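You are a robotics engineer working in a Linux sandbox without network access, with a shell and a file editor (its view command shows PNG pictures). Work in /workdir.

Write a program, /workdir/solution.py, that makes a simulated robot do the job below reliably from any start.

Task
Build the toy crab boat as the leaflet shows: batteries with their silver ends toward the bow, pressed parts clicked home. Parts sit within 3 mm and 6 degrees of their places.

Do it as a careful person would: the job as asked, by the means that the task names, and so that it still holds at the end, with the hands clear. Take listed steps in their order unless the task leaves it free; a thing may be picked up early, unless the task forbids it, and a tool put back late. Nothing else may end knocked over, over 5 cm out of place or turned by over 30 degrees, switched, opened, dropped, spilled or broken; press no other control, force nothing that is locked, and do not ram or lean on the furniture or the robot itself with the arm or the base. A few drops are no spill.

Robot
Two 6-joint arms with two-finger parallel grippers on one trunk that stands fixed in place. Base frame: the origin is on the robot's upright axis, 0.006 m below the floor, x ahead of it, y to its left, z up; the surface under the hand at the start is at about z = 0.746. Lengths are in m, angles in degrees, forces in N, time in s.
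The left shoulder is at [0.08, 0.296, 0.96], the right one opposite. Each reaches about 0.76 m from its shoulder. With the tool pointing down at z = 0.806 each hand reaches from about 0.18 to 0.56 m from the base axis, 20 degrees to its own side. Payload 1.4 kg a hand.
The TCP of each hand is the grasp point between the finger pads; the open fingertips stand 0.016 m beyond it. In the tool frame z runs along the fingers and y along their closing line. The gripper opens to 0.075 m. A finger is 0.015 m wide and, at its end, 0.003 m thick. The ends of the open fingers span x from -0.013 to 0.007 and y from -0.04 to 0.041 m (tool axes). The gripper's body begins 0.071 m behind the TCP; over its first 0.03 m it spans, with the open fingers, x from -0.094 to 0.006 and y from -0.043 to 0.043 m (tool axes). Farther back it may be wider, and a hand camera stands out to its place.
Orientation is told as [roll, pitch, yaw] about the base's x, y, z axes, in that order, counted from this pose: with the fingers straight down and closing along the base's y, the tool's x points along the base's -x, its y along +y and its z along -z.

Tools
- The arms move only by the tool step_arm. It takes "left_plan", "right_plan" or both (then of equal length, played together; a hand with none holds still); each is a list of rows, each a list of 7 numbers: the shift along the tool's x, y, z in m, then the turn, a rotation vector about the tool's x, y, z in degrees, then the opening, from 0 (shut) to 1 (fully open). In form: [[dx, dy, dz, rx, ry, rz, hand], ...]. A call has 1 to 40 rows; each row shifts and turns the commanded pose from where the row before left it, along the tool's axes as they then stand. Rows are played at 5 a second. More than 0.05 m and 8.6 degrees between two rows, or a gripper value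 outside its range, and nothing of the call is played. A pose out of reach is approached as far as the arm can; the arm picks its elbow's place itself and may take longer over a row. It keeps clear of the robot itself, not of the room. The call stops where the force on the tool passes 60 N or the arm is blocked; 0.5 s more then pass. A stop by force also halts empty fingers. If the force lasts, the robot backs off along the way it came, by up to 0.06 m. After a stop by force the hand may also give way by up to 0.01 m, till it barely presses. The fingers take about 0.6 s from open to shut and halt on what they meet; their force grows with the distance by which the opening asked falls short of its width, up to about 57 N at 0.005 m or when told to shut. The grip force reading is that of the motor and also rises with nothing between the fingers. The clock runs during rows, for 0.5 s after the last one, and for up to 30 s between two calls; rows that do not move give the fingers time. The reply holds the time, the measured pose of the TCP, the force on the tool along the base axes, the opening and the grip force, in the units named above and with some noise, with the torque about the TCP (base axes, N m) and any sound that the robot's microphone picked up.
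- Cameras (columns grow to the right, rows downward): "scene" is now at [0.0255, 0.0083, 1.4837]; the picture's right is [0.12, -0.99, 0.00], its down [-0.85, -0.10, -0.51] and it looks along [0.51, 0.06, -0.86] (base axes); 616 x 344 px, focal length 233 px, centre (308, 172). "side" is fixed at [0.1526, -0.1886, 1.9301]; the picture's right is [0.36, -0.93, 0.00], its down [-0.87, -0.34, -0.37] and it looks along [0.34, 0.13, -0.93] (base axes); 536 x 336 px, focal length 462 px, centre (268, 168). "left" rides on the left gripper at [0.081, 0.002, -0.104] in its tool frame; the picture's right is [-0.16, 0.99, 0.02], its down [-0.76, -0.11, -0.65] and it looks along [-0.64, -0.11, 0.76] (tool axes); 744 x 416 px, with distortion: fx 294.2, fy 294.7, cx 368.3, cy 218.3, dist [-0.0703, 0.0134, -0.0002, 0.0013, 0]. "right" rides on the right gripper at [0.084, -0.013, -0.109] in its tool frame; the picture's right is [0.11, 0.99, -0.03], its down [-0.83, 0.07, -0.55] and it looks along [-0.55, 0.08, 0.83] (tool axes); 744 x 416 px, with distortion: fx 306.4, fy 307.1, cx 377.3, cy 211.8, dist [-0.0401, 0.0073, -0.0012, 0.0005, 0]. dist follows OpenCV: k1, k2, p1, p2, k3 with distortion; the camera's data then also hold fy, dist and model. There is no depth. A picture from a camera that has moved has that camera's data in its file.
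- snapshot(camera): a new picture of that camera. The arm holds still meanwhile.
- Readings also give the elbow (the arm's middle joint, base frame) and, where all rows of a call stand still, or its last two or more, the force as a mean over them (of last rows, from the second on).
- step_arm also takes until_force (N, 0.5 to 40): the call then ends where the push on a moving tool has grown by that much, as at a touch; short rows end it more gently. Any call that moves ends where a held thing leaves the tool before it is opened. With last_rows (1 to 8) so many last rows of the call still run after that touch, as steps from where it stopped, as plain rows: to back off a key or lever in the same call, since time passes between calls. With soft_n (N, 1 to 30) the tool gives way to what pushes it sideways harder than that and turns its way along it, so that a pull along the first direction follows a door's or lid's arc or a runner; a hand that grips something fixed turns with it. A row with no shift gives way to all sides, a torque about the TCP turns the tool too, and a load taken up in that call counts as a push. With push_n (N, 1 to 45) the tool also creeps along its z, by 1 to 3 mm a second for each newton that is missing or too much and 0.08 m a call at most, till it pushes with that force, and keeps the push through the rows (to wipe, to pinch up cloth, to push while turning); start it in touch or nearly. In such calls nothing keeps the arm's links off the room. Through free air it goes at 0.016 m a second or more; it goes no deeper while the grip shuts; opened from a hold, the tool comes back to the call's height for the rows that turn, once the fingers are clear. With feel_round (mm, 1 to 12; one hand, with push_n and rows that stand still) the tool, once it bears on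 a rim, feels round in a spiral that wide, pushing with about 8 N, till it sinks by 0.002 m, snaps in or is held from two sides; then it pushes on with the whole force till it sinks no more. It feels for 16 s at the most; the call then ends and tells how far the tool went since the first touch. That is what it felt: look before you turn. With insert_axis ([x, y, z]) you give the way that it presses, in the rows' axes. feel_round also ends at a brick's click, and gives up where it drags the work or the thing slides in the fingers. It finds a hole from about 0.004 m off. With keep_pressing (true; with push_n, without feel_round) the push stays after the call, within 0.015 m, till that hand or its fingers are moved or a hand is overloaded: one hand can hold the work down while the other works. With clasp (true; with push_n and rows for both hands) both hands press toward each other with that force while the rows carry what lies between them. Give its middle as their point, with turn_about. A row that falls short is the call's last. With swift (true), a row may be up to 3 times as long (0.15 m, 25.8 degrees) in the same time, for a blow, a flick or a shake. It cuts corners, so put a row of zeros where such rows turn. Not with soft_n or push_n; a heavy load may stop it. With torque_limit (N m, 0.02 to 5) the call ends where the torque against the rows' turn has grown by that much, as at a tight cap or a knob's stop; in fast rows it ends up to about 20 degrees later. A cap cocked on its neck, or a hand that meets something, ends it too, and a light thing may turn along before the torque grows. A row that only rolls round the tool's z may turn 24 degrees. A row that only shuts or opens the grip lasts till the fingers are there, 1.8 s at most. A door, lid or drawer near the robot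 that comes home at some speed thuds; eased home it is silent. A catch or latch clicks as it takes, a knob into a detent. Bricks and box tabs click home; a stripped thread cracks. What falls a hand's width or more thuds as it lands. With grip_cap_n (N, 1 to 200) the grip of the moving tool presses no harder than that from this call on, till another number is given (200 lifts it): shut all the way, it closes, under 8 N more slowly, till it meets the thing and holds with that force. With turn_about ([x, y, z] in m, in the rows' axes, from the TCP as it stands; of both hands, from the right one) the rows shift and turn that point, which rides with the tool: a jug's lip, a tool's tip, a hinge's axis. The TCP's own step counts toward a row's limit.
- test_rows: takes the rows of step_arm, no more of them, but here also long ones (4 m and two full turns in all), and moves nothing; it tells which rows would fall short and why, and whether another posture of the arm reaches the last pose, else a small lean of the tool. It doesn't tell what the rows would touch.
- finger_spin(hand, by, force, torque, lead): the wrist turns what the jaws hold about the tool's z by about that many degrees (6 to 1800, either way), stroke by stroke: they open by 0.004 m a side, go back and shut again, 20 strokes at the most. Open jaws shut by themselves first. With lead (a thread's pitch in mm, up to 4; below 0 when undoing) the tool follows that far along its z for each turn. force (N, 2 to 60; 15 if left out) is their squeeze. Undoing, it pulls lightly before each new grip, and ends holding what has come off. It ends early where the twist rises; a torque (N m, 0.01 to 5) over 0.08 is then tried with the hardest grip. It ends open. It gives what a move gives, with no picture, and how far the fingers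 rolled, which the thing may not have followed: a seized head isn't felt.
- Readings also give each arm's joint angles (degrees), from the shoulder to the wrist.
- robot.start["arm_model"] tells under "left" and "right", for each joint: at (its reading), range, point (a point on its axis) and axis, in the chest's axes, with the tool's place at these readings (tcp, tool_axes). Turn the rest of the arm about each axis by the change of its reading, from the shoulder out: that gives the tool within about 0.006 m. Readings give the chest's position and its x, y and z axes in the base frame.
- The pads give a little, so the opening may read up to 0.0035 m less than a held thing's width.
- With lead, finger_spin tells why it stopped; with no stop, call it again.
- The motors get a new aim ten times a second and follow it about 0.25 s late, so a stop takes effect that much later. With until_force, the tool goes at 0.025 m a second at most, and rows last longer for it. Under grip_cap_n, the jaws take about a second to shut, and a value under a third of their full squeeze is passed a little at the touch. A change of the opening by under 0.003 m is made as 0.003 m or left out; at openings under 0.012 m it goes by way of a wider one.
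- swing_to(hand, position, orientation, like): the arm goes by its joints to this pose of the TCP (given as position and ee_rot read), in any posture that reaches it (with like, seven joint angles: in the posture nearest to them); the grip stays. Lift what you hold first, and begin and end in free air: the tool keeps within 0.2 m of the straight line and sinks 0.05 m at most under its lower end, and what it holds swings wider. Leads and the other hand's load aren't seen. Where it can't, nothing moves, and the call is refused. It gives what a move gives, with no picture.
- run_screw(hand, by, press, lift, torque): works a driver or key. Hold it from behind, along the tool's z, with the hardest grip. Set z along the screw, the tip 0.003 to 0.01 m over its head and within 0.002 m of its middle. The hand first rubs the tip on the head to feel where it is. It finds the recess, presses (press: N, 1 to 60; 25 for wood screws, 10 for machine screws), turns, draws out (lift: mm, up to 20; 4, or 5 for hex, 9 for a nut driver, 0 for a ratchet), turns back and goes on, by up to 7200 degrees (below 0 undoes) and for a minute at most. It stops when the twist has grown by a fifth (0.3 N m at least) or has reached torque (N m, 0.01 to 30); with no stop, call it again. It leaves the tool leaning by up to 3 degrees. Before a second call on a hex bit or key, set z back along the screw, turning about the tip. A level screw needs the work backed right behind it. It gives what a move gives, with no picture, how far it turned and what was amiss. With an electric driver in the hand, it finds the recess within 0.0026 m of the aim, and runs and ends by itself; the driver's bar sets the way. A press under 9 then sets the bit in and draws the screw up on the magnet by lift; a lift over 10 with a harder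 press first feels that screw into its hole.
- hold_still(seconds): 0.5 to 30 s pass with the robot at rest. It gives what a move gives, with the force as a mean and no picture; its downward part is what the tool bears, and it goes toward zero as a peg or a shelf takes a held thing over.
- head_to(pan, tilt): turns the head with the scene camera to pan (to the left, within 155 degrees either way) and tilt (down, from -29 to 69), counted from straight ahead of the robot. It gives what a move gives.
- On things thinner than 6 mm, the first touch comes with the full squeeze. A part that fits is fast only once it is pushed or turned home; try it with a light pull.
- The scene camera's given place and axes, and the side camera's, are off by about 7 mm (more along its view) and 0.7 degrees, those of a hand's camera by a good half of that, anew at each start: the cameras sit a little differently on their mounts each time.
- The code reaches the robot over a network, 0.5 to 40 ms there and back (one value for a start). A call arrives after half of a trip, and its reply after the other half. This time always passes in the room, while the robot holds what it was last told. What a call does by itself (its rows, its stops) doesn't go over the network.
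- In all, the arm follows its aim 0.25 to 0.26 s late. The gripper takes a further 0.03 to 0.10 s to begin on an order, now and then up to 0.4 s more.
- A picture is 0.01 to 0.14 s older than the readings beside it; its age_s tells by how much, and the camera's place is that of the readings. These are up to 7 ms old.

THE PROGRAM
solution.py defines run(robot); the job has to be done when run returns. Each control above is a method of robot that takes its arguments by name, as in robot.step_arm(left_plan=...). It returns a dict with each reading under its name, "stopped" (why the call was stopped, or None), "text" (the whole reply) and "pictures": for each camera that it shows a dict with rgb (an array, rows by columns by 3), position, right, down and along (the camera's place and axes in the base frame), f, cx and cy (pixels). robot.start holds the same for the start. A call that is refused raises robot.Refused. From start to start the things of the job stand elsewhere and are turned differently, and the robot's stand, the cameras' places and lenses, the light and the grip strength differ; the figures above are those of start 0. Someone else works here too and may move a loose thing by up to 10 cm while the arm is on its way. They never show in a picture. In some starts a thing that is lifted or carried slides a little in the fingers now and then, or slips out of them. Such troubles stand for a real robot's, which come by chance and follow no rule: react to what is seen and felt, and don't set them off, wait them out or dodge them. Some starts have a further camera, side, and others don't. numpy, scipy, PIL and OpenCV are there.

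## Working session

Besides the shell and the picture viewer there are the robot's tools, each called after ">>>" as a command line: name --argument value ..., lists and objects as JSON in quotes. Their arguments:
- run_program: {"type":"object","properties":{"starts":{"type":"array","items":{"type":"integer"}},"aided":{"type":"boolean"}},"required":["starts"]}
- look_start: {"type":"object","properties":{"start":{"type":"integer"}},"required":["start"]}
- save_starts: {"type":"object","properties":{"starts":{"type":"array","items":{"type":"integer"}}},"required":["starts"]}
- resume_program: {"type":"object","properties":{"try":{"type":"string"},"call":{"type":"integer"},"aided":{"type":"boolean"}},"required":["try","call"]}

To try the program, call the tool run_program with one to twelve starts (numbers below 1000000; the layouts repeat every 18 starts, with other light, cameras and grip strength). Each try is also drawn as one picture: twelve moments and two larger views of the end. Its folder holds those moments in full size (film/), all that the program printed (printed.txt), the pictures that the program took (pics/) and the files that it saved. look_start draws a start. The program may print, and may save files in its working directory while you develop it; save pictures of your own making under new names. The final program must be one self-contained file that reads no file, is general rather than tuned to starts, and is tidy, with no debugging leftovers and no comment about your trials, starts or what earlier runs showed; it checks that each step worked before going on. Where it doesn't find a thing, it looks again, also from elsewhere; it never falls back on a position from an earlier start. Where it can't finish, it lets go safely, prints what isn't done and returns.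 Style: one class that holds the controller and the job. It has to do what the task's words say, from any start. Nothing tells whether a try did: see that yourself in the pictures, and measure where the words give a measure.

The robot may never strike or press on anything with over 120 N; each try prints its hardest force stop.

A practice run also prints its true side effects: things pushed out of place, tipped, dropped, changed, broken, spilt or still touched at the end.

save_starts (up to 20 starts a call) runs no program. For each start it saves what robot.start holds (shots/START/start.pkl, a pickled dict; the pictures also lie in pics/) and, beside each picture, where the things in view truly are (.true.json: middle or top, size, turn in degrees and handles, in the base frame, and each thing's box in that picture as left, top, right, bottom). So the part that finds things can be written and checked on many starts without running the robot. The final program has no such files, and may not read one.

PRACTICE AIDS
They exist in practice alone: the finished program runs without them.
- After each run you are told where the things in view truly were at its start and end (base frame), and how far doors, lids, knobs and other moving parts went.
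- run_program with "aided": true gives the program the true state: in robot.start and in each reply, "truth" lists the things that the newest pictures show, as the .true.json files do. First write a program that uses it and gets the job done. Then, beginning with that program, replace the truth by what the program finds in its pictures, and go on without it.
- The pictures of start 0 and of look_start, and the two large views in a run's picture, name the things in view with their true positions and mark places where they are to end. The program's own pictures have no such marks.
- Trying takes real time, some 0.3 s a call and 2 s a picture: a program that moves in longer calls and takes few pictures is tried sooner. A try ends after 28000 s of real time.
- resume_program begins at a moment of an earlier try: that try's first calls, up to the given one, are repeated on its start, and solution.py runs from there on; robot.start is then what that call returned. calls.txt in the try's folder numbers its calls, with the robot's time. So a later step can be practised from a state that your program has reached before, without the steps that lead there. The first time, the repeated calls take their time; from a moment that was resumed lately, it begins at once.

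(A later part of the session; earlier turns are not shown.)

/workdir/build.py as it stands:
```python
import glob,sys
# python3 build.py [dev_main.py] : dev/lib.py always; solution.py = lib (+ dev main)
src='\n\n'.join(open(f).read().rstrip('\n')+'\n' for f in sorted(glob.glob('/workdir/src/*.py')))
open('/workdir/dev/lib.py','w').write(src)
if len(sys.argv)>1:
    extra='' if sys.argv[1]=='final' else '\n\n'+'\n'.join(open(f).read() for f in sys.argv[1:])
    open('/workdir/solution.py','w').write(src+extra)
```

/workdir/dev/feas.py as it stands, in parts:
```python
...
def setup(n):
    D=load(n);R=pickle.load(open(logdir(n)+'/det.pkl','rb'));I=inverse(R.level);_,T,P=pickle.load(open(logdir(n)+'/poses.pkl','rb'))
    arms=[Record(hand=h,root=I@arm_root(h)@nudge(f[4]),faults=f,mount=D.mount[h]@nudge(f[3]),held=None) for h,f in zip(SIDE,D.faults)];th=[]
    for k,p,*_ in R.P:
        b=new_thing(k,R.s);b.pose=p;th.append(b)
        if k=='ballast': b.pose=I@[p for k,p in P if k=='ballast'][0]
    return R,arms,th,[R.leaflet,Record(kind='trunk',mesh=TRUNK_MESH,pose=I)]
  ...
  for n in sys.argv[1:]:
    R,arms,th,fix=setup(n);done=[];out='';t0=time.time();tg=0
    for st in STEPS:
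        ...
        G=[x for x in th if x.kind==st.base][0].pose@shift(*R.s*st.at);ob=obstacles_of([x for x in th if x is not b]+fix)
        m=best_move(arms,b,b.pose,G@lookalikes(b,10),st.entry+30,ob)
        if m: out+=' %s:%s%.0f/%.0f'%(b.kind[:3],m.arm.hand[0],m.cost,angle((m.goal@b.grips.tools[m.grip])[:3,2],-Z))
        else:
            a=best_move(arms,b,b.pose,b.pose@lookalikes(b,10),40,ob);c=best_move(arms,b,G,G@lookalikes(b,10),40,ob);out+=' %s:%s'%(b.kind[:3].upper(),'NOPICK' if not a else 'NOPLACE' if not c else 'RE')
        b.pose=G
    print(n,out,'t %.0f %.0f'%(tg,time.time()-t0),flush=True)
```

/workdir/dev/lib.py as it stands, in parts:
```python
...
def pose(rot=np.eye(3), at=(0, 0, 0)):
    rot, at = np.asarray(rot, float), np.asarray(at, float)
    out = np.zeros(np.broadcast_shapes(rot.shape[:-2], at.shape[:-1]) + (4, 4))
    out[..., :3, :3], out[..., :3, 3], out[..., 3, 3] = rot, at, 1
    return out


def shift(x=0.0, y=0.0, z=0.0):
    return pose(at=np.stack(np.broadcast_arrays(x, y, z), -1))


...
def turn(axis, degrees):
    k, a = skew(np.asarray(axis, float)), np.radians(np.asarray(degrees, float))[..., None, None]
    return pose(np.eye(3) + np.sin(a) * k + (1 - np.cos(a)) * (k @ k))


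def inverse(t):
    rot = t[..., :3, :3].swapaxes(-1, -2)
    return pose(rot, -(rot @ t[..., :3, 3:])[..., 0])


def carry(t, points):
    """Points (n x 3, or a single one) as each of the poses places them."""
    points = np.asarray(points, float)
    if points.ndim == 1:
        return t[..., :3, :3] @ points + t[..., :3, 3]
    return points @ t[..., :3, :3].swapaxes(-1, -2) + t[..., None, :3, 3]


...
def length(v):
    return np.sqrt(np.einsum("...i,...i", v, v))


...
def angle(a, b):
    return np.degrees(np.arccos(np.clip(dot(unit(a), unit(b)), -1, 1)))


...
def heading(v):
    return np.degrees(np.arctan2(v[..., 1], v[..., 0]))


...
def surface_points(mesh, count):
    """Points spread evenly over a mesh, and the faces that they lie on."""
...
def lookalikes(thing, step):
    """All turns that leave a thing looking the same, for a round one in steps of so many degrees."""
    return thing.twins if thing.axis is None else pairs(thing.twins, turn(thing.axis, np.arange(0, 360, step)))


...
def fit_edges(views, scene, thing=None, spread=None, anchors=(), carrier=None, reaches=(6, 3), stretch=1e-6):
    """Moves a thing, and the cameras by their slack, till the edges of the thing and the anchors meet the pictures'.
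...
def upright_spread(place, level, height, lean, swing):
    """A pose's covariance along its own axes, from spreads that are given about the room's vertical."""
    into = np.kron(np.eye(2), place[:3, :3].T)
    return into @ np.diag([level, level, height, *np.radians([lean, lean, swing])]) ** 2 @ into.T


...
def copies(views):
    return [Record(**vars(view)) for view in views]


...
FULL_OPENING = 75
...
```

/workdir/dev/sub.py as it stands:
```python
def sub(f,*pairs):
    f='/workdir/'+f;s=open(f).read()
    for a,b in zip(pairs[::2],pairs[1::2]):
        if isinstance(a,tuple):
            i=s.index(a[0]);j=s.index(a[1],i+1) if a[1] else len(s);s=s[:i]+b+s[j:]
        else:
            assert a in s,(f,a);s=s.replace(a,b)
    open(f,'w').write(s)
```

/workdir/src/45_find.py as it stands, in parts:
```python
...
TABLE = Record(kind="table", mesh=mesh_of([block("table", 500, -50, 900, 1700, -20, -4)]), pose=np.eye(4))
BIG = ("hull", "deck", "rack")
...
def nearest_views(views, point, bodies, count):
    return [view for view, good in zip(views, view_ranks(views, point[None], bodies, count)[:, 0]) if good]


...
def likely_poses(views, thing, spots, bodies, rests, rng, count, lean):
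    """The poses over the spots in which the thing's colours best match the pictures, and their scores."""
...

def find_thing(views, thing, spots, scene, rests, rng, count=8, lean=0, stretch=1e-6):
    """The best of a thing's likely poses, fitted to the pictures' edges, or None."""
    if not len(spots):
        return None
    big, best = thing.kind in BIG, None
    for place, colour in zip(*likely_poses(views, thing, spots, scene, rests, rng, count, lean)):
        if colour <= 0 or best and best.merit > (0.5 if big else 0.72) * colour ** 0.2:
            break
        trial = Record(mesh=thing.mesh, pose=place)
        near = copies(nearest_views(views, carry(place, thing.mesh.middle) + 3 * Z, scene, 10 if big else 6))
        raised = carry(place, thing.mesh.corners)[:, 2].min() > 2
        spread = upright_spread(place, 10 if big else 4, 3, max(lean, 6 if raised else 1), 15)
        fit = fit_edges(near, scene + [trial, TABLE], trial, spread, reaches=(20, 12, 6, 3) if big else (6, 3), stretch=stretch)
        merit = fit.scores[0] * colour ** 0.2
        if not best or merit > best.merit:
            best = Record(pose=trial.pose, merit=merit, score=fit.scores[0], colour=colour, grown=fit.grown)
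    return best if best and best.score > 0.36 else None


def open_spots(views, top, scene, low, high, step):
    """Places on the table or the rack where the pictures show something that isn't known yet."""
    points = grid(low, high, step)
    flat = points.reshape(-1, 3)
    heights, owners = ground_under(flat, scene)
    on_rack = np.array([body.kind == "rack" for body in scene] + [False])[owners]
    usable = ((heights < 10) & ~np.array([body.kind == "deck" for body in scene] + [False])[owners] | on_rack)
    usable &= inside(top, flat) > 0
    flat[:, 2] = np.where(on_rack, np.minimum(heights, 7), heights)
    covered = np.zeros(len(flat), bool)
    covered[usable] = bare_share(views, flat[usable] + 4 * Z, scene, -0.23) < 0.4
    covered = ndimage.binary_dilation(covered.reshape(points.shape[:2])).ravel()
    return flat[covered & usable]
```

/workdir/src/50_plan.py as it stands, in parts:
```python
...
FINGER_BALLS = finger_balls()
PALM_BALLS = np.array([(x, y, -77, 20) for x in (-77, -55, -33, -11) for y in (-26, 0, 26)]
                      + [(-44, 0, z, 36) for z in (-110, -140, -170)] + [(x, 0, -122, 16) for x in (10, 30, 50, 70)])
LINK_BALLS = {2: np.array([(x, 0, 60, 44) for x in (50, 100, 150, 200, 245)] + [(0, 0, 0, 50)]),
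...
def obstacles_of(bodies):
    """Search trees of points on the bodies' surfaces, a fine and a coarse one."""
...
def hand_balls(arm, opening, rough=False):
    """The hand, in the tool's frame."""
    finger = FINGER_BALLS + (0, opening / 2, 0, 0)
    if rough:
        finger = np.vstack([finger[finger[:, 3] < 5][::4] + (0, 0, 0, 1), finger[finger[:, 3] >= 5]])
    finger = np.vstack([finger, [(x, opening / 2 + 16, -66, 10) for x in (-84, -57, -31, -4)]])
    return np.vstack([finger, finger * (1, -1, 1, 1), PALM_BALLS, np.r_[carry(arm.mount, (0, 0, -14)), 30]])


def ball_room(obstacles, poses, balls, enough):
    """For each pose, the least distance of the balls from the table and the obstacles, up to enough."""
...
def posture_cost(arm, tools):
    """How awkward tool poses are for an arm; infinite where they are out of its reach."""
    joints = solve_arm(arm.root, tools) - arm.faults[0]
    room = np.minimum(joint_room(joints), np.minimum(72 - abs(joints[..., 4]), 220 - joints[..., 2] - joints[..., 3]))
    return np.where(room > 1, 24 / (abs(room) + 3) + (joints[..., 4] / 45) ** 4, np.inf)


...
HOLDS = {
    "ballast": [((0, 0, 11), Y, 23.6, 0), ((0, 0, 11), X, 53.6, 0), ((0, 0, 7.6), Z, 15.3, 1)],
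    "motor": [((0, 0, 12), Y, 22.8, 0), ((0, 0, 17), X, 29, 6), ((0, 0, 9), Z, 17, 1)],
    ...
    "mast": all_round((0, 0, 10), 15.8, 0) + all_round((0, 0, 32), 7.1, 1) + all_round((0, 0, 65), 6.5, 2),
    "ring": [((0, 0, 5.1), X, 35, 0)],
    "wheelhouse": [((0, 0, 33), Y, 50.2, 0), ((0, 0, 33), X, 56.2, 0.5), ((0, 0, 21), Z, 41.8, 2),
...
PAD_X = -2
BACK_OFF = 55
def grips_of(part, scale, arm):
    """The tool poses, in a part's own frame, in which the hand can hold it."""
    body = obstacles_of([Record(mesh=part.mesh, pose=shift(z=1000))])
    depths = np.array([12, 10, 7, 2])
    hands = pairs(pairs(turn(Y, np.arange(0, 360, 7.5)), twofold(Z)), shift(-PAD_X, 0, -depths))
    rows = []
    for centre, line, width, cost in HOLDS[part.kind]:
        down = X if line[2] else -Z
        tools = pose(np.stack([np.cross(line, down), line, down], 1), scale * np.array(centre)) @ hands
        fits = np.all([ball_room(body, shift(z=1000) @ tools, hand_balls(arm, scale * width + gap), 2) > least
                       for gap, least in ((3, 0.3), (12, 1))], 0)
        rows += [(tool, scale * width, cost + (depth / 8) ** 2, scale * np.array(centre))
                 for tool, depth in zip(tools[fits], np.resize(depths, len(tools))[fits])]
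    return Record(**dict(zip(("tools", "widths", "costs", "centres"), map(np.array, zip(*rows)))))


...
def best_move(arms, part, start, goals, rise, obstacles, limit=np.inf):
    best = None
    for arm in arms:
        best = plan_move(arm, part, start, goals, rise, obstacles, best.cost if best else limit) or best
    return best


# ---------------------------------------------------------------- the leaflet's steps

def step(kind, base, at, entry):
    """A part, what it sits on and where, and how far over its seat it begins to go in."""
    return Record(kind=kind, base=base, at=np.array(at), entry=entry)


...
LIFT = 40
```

```bash
cd /workdir; cat $(ls -d runs/* | tail -1)/log.txt
```

```text
10 0 0 ball [-6.51  1.4  14.5   1.4 ] down [-0.17 -0.    0.98] low [8.19 1.19 0.17] tcp z 17.0 [-1.1  0.6  5.9]
30 0 0 ball [-6.51  1.4  14.5   1.4 ] down [-0.52  0.01  0.85] low [5.87 0.98 0.68] tcp z 17.9 [-3.8  1.7  5.6]
30 180 0 ball [ 2.55  1.4  14.5   1.4 ] down [0.5  0.   0.87] low [9.15 2.31 1.82] tcp z 17.1 [-3.7  1.2  8.7]
50 0 0 ball [-84.44  12.88 -57.79  10.09] down [-0.77 -0.    0.63] low [9.7  1.11 0.89] tcp z 39.7 [-5.2  6.4  5.5]
60 0 0 ball [-84.44  12.88 -57.79  10.09] down [-0.88 -0.01  0.48] low [8.98 1.04 0.33] tcp z 56.8 [-3.9  5.7  6.5]
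60 40 0 ball [-77. -26. -77.  20.] down [-0.66 -0.57  0.49] low [8.63 2.51 2.24] tcp z 50.0 [-5.1  3.3  9.9]
60 -40 0 ball [-77.  26. -77.  20.] down [-0.66  0.57  0.48] low [ 7.3   0.14 -1.34] tcp z 47.9 [-4.9  1.2  5.8]
72 90 0 ball [-77. -26. -77.  20.] down [ 0.01 -0.96  0.29] low [ 9.31 -0.58 -2.54] tcp z 19.7 [-5.   1.6  4.6]
72 -90 0 ball [-77.  26. -77.  20.] down [0.   0.96 0.29] low [ 8.77 -2.51 -3.3 ] tcp z 19.6 [-4.   1.6  3.3]
60 90 50 ball [ -6.51 -26.4   14.5    1.4 ] down [ 0.01 -0.88  0.48] low [10.35  0.58 -0.56] tcp z 31.0 [-4.4  2.5  5. ]
72 70 0 ball [-77. -26. -77.  20.] down [-0.32 -0.9   0.29] low [ 9.69 -0.72 -2.31] tcp z 43.2 [-1.3  3.   4.8]
72 -70 0 ball [-77.  26. -77.  20.] down [-0.32  0.91  0.28] low [ 7.75 -0.29 -1.19] tcp z 45.5 [-2.7  1.8  6.3]
60 125 0 ball [  88.83  -11.74 -118.45   30.  ] down [ 0.51 -0.74  0.44] low [  8.16  -2.23 -10.57 -14.43 -18.76 -21.71 -22.3 ] tcp z 9.2 [-9.5  0.9 11.6]
50 160 0 ball [  88.83  -11.74 -118.45   30.  ] down [ 0.78 -0.26  0.57] low [  7.42  -2.47  -5.74  -9.42 -13.72 -17.5  -22.23] tcp z 12.6 [-8.8  3.9 10.2]
60 180 0 ball [  88.83  -11.74 -118.45   30.  ] down [ 0.86 -0.    0.51] low [  7.77  -2.26 -12.82 -19.72 -20.42] tcp z 25.5 [-4.8  1.3  9.9]
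50 200 0 ball [  88.83  -11.74 -118.45   30.  ] down [0.77 0.31 0.55] low [  7.53   0.77  -2.6   -6.34  -9.31 -13.55 -17.5 ] tcp z 12.0 [-12.2   5.8  16.4]
settle [0.43 1.34 0.78] 3 1.1 [ 0.56 -0.3   0.94]
settle [-1.36  0.38 -0.99] 5 0.6 [ 0.23 -0.2  -0.47]
settle [-0.2   1.04  0.31] 1 0.6 [-0.36  0.12  0.36]
settle [-2.3   0.74 -0.56] 1 0.7 [-0.58 -0.08 -0.02]
settle [-0.6  -0.66 -0.61] 1 0.6 [-0.24 -0.25 -0.4 ]
settle [-1.25 -0.04  0.1 ] 3 0.9 [-0.61  0.29  0.26]
settle [-1.1   1.27 -0.16] 2 0.6 [ 0.44  0.12 -0.06]
settle [-1.53  0.25  0.65] 2 0.6 [-0.39  0.19 -0.11]
settle [-1.32  0.5   0.42] 1 0.7 [-0.13 -0.02  0.85]
settle [0.51 0.16 0.32] 0 0.7 [0.51 0.16 0.32]
settle [-0.68 -0.41 -0.2 ] 1 0.8 [-0.54 -0.29 -0.09]
settle [-1.12 -0.29 -0.62] 1 0.7 [ 0.29 -0.42 -0.16]
q [-13.58  43.49 100.78  13.58  -1.18   4.51] J [ 0.   -0.44 -0.26 -0.07  0.   -0.  ]
0 lead [ 0.07  0.11  0.02 -0.1  -0.07 -0.08] dq [-0.07 -0.11 -0.02  0.1   0.07  0.08] [-0.7  0.9  2.9] [-0.15  0.61  0.28] None
3 lead [ 0.07  1.04  0.52  0.98 -0.13 -0.08] dq [-0.07 -0.1   0.03  0.14  0.07  0.08] [ 1.7 -1.1  4.4] [0.38 0.5  0.65] None
6 lead [ 0.1   1.95  1.1   2.03 -0.2  -0.01] dq [-0.11 -0.07  0.    0.22  0.09  0.01] [1.1 0.  6.2] [0.07 0.3  0.46] None
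10 lead [ 0.06  3.14  1.83  3.44 -0.26  0.01] dq [-0.07 -0.01  0.    0.31  0.07 -0.01] [1.4 0.1 8.3] [-0.41  0.93 -0.08] None
15 lead [ 0.07  4.68  2.65  5.22 -0.44  0.  ] dq [-0.08  0.02  0.1   0.4   0.16  0.  ] [ 1.1 -0.8 13.5] [-1.56  1.33 -0.81] None
20 lead [ 0.05  6.2   3.39  6.75 -0.44  0.1 ] dq [-0.07  0.06  0.28  0.74  0.07 -0.09] [ 0.8 -0.6 18.6] [-4.42  2.   -2.28] None
30 lead [-0.02  8.7   4.99 10.31 -0.74  0.12] dq [-0.01  0.69  0.52  0.92  0.18 -0.11] [ 3.4 -0.1 26.2] [-9.1   4.27 -8.21] None
20 lead [ 0.04  6.19  3.42  6.76 -0.46  0.11] dq [-0.06  0.07  0.25  0.73  0.09 -0.1 ] [ 0.3  0.1 20.6] [-4.22  2.14 -2.27] None
10 lead [ 0.09  3.12  1.81  3.51 -0.27  0.  ] dq [-0.1   0.01  0.03  0.24  0.09  0.  ] [-0.7 -0.3 13.1] [-0.43  0.58 -0.27] None
0 lead [ 0.14  0.16 -0.07 -0.02 -0.06 -0.06] dq [-0.14 -0.16  0.07  0.02  0.06  0.06] [ 0.5 -0.1  3.4] [-0.39 -0.18  0.41] None
settle [-1.49  0.07 -0.86] 2 1.1 [ 0.71 -0.53  0.06]
settle [ 0.36 -0.4   0.78] 0 0.9 [ 0.36 -0.4   0.78]
settle [-2.2   1.3   0.17] 4 1.0 [ 0.16 -0.7   0.27]
settle [-1.05  0.51 -1.  ] 4 1.1 [-0.31  0.24 -1.02]
settle [-0.69  0.69 -1.69] 4 1.1 [ 0.48  0.62 -0.08]
settle [-1.04  0.58 -1.06] 2 0.8 [-0.53  0.3   0.18]
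settle [-3.57  0.79 -2.38] 1 0.6 [-0.34 -0.29 -0.34]
settle [-0.54  0.89 -0.06] 2 0.5 [ 0.16  0.33 -0.15]
settle [-0.93 -0.68 -0.6 ] 1 0.8 [-0.48 -0.36 -0.29]
settle [-2.83  1.62 -0.43] 1 0.6 [ 0.17 -0.13  0.57]
settle [-2.01  2.08 -1.83] 2 0.8 [-0.35  0.25  0.16]
settle [-0.29  0.08 -0.25] 0 0.5 [-0.29  0.08 -0.25]
q [-21.92  48.69  99.2    9.4   14.6  -58.28] J [ 0.   -0.45 -0.26 -0.08  0.08 -0.02]
0 lead [-0.06  0.05 -0.06  0.22 -0.1   0.06] dq [ 0.06 -0.05  0.06 -0.22  0.1  -0.06] [-0.5  0.1  1.4] [ 1.16 -0.25  0.45] None
3 lead [-0.09  1.01  0.48  1.44 -1.33  0.41] dq [ 0.09 -0.04  0.07 -0.11 -0.1  -0.03] [0.2 0.1 1.8] [ 1.44 -0.43  0.73] None
6 lead [-0.11  1.97  0.98  2.74 -2.56  0.8 ] dq [ 0.1  -0.01  0.12 -0.08 -0.31 -0.04] [1.1 0.6 3.9] [ 0.91 -0.61 -0.  ] None
10 lead [-0.12  3.18  1.71  4.51 -4.43  1.3 ] dq [ 0.11  0.07  0.13 -0.07 -0.35 -0.04] [1.8 0.4 7.1] [ 0.48 -0.46 -0.8 ] None
15 lead [-0.1   4.77  2.57  6.36 -6.79  1.93] dq [ 0.09  0.11  0.19  0.3  -0.38 -0.03] [ 1.   0.1 12.5] [-1.45 -0.04 -1.92] None
20 lead [-0.17  6.33  3.29  8.58 -9.08  2.64] dq [ 0.16  0.18  0.39  0.3  -0.49 -0.11] [-0.7 -0.8 18. ] [-2.85  1.14 -3.47] None
30 lead [ -0.16   8.96   4.83  12.72 -13.71   3.9 ] dq [ 0.13  0.8   0.69  0.6  -0.64 -0.1 ] [ 1.8  0.6 26.2] [ -8.37   2.53 -10.24] None
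20 lead [-0.05  6.34  3.4   8.59 -9.05  2.55] dq [ 0.04  0.17  0.28  0.29 -0.52 -0.02] [-1.2  0.5 22. ] [-2.38 -0.83 -2.98] None
10 lead [-0.11  3.21  1.71  4.42 -4.36  1.29] dq [ 0.11  0.05  0.13  0.02 -0.42 -0.02] [0.1 0.  8.8] [ 0.2  -0.59 -0.84] None
0 lead [-0.16  0.08 -0.13  0.28 -0.07  0.03] dq [ 0.16 -0.08  0.13 -0.28  0.07 -0.03] [-2.2 -0.6  3.4] [1.19 1.01 0.43] None
```

```bash
cd /workdir; cat > /tmp/e.py <<'EOF'
import sys;sys.path.insert(0,'/workdir/dev')
from sub import sub
sub('src/50_plan.py','[(x, 0, -122, 16) for x in (10, 30, 50, 70)]','[(x, 0, -120, 15) for x in range(10, 91, 20)]',
'(0, 0, -14)), 30]','(0, 0, -14)), 16]','(x, y, -77, 20)','(x, y, -78, 19)','np.arange(0, 360, 7.5)','np.arange(0, 360, 5)',
'((0, 0, 5.1), X, 35, 0)','((0, 0, 5.8), X, 35, 0)','[((0, 0, 11), Y, 23.6, 0), ((0, 0, 11), X, 53.6, 0)','[((0, 0, 12), Y, 23.6, 0), ((0, 0, 12), X, 53.6, 0)',
('def step(','LIFT'),'''def step(kind, base, at, entry, drop=0):
    """A part, what it sits on and where, how far over its seat it begins to go in, and how far it may sink by itself."""
    return Record(kind=kind, base=base, at=np.array(at), entry=entry, drop=drop)


STEPS = [
    step("ballast", "hull", (58.0, 0, 25.5), 5, 2),
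    step("motor", "hull", (-122.2, 0, 25.0), 5, 2),
    step("battery", "hull", (-66.2, 0, 36), 11.4),
    step("battery", "hull", (-6.1, 0, 36), 11.4),
    step("rudder", "hull", (-190.5, 0, 22.1), 19),
    step("deck", "hull", (0, 0, 69.4), 7.6),
    step("creel", "deck", (-96.2, 0, 4.2), 5.4, 1),
    step("creel", "deck", (-136.3, 0, 4.2), 5.4, 1),
    step("drum", "deck", (-13.1, 0, 19.5), 7),
    step("hatch", "deck", (-54.1, 0, 5.3), 5.7),
    step("ring", "deck", (124.2, 0, 4.2), 15, 4),
    step("mast", "deck", (94.1, 0, 4.2), 12),
    step("wheelhouse", "deck", (46.1, 0, 4.2), 13),
    step("roof", "wheelhouse", (0, 0, 35.3), 6.5),
    step("red light", "roof", (20.1, 18, 10.2), 8.3),
    step("green light", "roof", (20.1, -18, 10.2), 8.3),
    step("stack", "roof", (-16.1, 0, 10.2), 12),
]
''',
'''

# ---------------------------------------------------------------- the leaflet''','''

def reachable_tools(arm, points, rng):
    """Random tool poses that an arm reaches with the end of its pads at each of the points, and their cost."""
    count = len(points)
    outward = heading(points - arm.root[:3, 3]) + rng.normal(0, 30, count)
    tools = (pose(at=points) @ turn(Z, outward) @ turn(Y, 180 - 70 * np.sqrt(rng.random(count)))
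             @ turn(Z, rng.uniform(0, 360, count)) @ shift(-PAD_X, 0, -11))
    cost = posture_cost(arm, tools)
    cost[(carry(tools, PALM_BALLS[:, :3])[..., 2] < PALM_BALLS[:, 3] + 2).any(1)] = np.inf
    return tools[np.isfinite(cost)], cost[np.isfinite(cost)]


def plan_snatch(arm, part, obstacles, rng):
    """A rough grip on a part that lies where no proper one can be had; it will do to carry the part nearer."""
    points, faces = surface_points(part.mesh, int(np.clip(part.mesh.areas.sum() / 3, 800, 3000)))
    normals = part.mesh.normals[faces]
    inner = rng.integers(len(points), size=100000)
    tools, _ = reachable_tools(arm, carry(part.pose, points[inner] - rng.uniform(0, 9, (len(inner), 1)) * normals[inner]), rng)
    found = []
    for tool, half in zip(tools[:4000], itertools.cycle((12, 25, 50))):
        into = inverse(tool) @ part.pose
        x, y, z = carry(into, points).T
        between = (abs(x - PAD_X) < 5) & (abs(y) < half) & (abs(z - 5) < 8)
        if between.sum() < 8:
            continue
        y, facing, on_pad = y[between], normals[between] @ into[1, :3], np.c_[x, z][between]
        touched = y > y.max() - 0.8, y < y.min() + 0.8
        square = min(facing[touched[0]].max(), -facing[touched[1]].min())
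        askew = length(on_pad[touched[0]].mean(0) - on_pad[touched[1]].mean(0)) / (np.ptp(y) + 4)
        if square > 0.75 and np.ptp(y) < 62:
            tool = tool @ shift(y=(y.max() + y.min()) / 2)
            lever = length(carry(inverse(tool) @ part.pose, part.mesh.middle) - (PAD_X, 0, 8))
            found.append((20 * (1 - square) + 3 * askew + 8 * tool[2, 1] ** 2 + lever / 8, tool, np.ptp(y)))
    best, own = None, obstacles_of([part])
    for cost, tool, width in sorted(found, key=lambda option: option[0])[:1200]:
        cost += posture_cost(arm, np.array([tool, shift(z=LIFT) @ tool])).max()
        for opening in np.minimum(width + np.array([10, 18, 28]), FULL_OPENING):
            if cost < (best.cost - 2 if best else np.inf):
                way, balls = tool @ shift(z=[0, -8, -25, -BACK_OFF]), hand_balls(arm, opening)
                room = min(ball_room(obstacles, np.array([*way, shift(z=LIFT) @ tool]), balls, 8).min(),
                           ball_room(own, way, balls, 8).min())
                if room > 1.5 and (not best or cost + 14 / room < best.cost):
                    best = Record(arm=arm, cost=cost + 14 / room, take=tool, width=width, opening=opening, room=room)
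    return best


# ---------------------------------------------------------------- the leaflet''')
sub('dev/feas.py',("        if k=='ballast'","    return R"),"        if k in('ballast','hull'): b.pose=I@[p for kk,p in P if kk==k][0]\n",
"G@lookalikes(b,10),st.entry+30","shift(z=st.drop)@G@lookalikes(b,10),st.entry+30",
"'NOPLACE' if not c else 'RE')\n","""'NOPLACE' if not c else 'RE')
            if not a:
                for m in [plan_snatch(x,b,obstacles_of([x for x in th0 if x.pose is not b.pose]+fix),np.random.default_rng(0)) for x in arms]:
                    if m: out+='[%s%.0f t%.0f s%.2f w%.0f r%.1f]'%(m.arm.hand[0],m.cost,angle(m.take[:3,2],-Z),m.take[2,1],m.width,m.room)
""","done=[];","th0=copies(th);done=[];","c=best_move(arms,b,G,G@","G2=shift(z=st.drop)@G;c=best_move(arms,b,G2,G2@",
"        if m: out+=' %s:%s%.0f/","        if m: out+='' if m.cost<18 else ' %s:%s%.0f/")
EOF
python3 /tmp/e.py; python3 build.py; cd dev; (python3 feas.py 0 1 2 3 4 5 6 7 8 & python3 feas.py 9 10 11 12 13 14 15 16 17; wait) | sort -n
```

```text
Traceback (most recent call last):
  File "/workdir/dev/feas.py", line 11, in <module>
    R,arms,th,fix=setup(n);th0=copies(th);done=[];out='';t0=time.time();tg=0
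                  ~~~~~^^^
  File "/workdir/dev/feas.py", line 7, in setup
    if k in('ballast','hull'): b.pose=I@[p for kk,p in P if kk==k][0]
                                        ~~~~~~~~~~~~~~~~~~~~~~~~~~^^^
IndexError: list index out of range
Traceback (most recent call last):
  File "/workdir/dev/feas.py", line 11, in <module>
    R,arms,th,fix=setup(n);th0=copies(th);done=[];out='';t0=time.time();tg=0
                  ~~~~~^^^
  File "/workdir/dev/feas.py", line 7, in setup
    if k in('ballast','hull'): b.pose=I@[p for kk,p in P if kk==k][0]
                                        ~~~~~~~~~~~~~~~~~~~~~~~~~~^^^
IndexError: list index out of range
```

```bash
cd /workdir; cat > /tmp/e.py <<'EOF'
import sys;sys.path.insert(0,'/workdir/dev')
from sub import sub
sub('dev/feas.py',"I@[p for kk,p in P if kk==k][0]","([I@p for kk,p in P if kk==k]+[p])[0]")
sub('src/45_find.py',('def find_thing','def open_spots'),'''def fitted(views, thing, place, scene, lean=0, stretch=1e-6):
    """A rough pose of a thing, fitted to the edges in the nearest pictures."""
    big, trial = thing.kind in BIG, Record(mesh=thing.mesh, pose=place)
    near = copies(nearest_views(views, carry(place, thing.mesh.middle) + 3 * Z, scene, 10 if big else 6))
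    raised = carry(place, thing.mesh.corners)[:, 2].min() > 2
    spread = upright_spread(place, 10 if big else 4, 3, max(lean, 6 if raised else 1), 15)
    fit = fit_edges(near, scene + [trial, TABLE], trial, spread, reaches=(20, 12, 6, 3) if big else (6, 3), stretch=stretch)
    return Record(pose=trial.pose, score=fit.scores[0], grown=fit.grown)


def find_thing(views, thing, spots, scene, rests, rng, count=8, lean=0, stretch=1e-6):
    """The best of a thing's likely poses, or None if none fits the pictures' edges."""
    big, best, merit = thing.kind in BIG, None, 0
    for place, rough in zip(*likely_poses(views, thing, spots, scene, rests, rng, count, lean)) if len(spots) else ():
        if rough <= 0 or merit > (0.5 if big else 0.72) * rough ** 0.2:
            break
        fit = fitted(views, thing, place, scene, lean, stretch)
        if fit.score * rough ** 0.2 > merit:
            best, merit = fit, fit.score * rough ** 0.2
    for swing in ((180, 0) if big else (0, 90, 180, 90, 15, -15)) if best else ():
        middle = pose(at=carry(best.pose, thing.mesh.middle))
        if best.score < 0.62:
            fit = fitted(views, thing, middle @ turn(Z, swing) @ inverse(middle) @ best.pose, scene, lean, stretch)
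            best = max(best, fit, key=lambda one: one.score)
    return best if best and best.score > 0.36 else None


''')
EOF
python3 /tmp/e.py; python3 build.py; cd dev; (python3 feas.py 0 1 2 3 4 5 6 7 8 & python3 feas.py 9 10 11 12 13 14 15 16 17; wait) | sort -n
```

```text
0  bal:l19/45 BAT:RE DEC:RE CRE:NOPICK[l5 t42 s-0.01 w30 r5.4] WHE:NOPICK[r16 t46 s-0.55 w5 r4.9] ROO:RE red:r21/65 GRE:NOPICK[r6 t48 s0.05 w13 r5.0] t 6 47
1  BAT:NOPICK[l8 t32 s-0.12 w14 r3.0] RIN:NOPICK[l14 t26 s0.02 w30 r2.2] ROO:RE red:l25/85 gre:r20/75 t 5 70
2  BAT:RE CRE:RE DRU:NOPICK[l5 t36 s-0.06 w19 r6.0] WHE:RE ROO:RE RED:RE GRE:RE t 5 40
3  BAL:RE bat:l21/45 bat:l19/32 dru:l28/36 MAS:NOPICK[l8 t61 s0.25 w10 r8.0][r4 t58 s-0.00 w7 r8.0] WHE:RE RED:RE GRE:NOPICK[r6 t49 s-0.08 w18 r4.9] t 5 40
4  bal:l18/45 bat:r21/31 BAT:NOPICK[l10 t38 s-0.26 w13 r3.4] cre:l23/25 RED:RE gre:r22/45 t 5 34
5  BAL:NOPICK BAT:RE BAT:NOPICK[l8 t45 s-0.10 w16 r4.4] dru:l25/44 WHE:NOPICK[r5 t41 s0.03 w55 r6.9] RED:RE GRE:NOPICK[r5 t45 s0.01 w18 r4.4] t 5 67
6  MOT:RE BAT:RE cre:r19/50 WHE:NOPICK[l17 t45 s-0.54 w8 r5.0][r9 t43 s0.01 w49 r4.6] ROO:RE RED:RE gre:l36/60 t 5 49
7  BAL:RE BAT:RE bat:r27/18 MAS:RE WHE:RE RED:NOPICK[r7 t42 s-0.14 w19 r3.9] GRE:NOPICK[r4 t28 s-0.01 w18 r6.7] t 6 53
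8  BAT:RE BAT:NOPICK[l7 t45 s-0.08 w13 r2.8] RUD:RE DRU:NOPICK[l5 t43 s-0.06 w33 r6.4][r16 t46 s-0.41 w18 r1.9] HAT:RE red:r27/75 GRE:RE t 5 91
9  MOT:NOPICK BAT:NOPICK[l9 t43 s-0.00 w50 r2.3] RUD:RE DRU:NOPICK[l7 t52 s-0.06 w46 r5.4] MAS:RE RED:RE gre:r21/65 t 5 63
10  BAL:NOPICK MOT:RE BAT:NOPICK[l15 t33 s0.40 w14 r2.1] bat:l18/23 RUD:RE DEC:RE CRE:RE CRE:RE rin:r18/39 red:r23/50 gre:l23/85 t 5 34
11  BAT:NOPICK RUD:RE CRE:RE cre:r23/50 DRU:NOPICK WHE:RE red:r20/65 gre:r22/60 t 5 60
12  BAL:RE MOT:RE BAT:NOPICK[r11 t40 s-0.28 w13 r2.3] BAT:NOPICK[l9 t42 s0.05 w49 r2.2] cre:r23/29 red:r26/55 gre:l20/75 t 5 70
13  MOT:RE BAT:NOPICK[l6 t45 s-0.05 w13 r3.6] BAT:NOPICK[l7 t49 s-0.08 w13 r4.4] rud:l23/45 RIN:NOPICK mas:l24/70 ROO:RE red:r20/65 GRE:NOPICK t 5 78
14  rud:l21/45 rin:r19/30 mas:l20/65 WHE:RE ROO:RE red:l22/65 gre:r21/75 t 5 27
15  BAL:RE MOT:NOPICK[r8 t49 s-0.13 w24 r3.9] BAT:RE BAT:RE cre:r24/30 CRE:RE dru:l18/46 HAT:RE RIN:NOPICK WHE:RE RED:RE gre:l21/80 t 6 65
16  BAL:RE MOT:RE bat:l21/35 BAT:RE rin:r19/15 RED:RE gre:r24/55 t 5 58
17  BAT:NOPICK RUD:RE cre:l22/30 DRU:RE MAS:RE WHE:NOPICK[r6 t31 s0.18 w53 r6.7] red:r19/65 GRE:RE t 5 59
```

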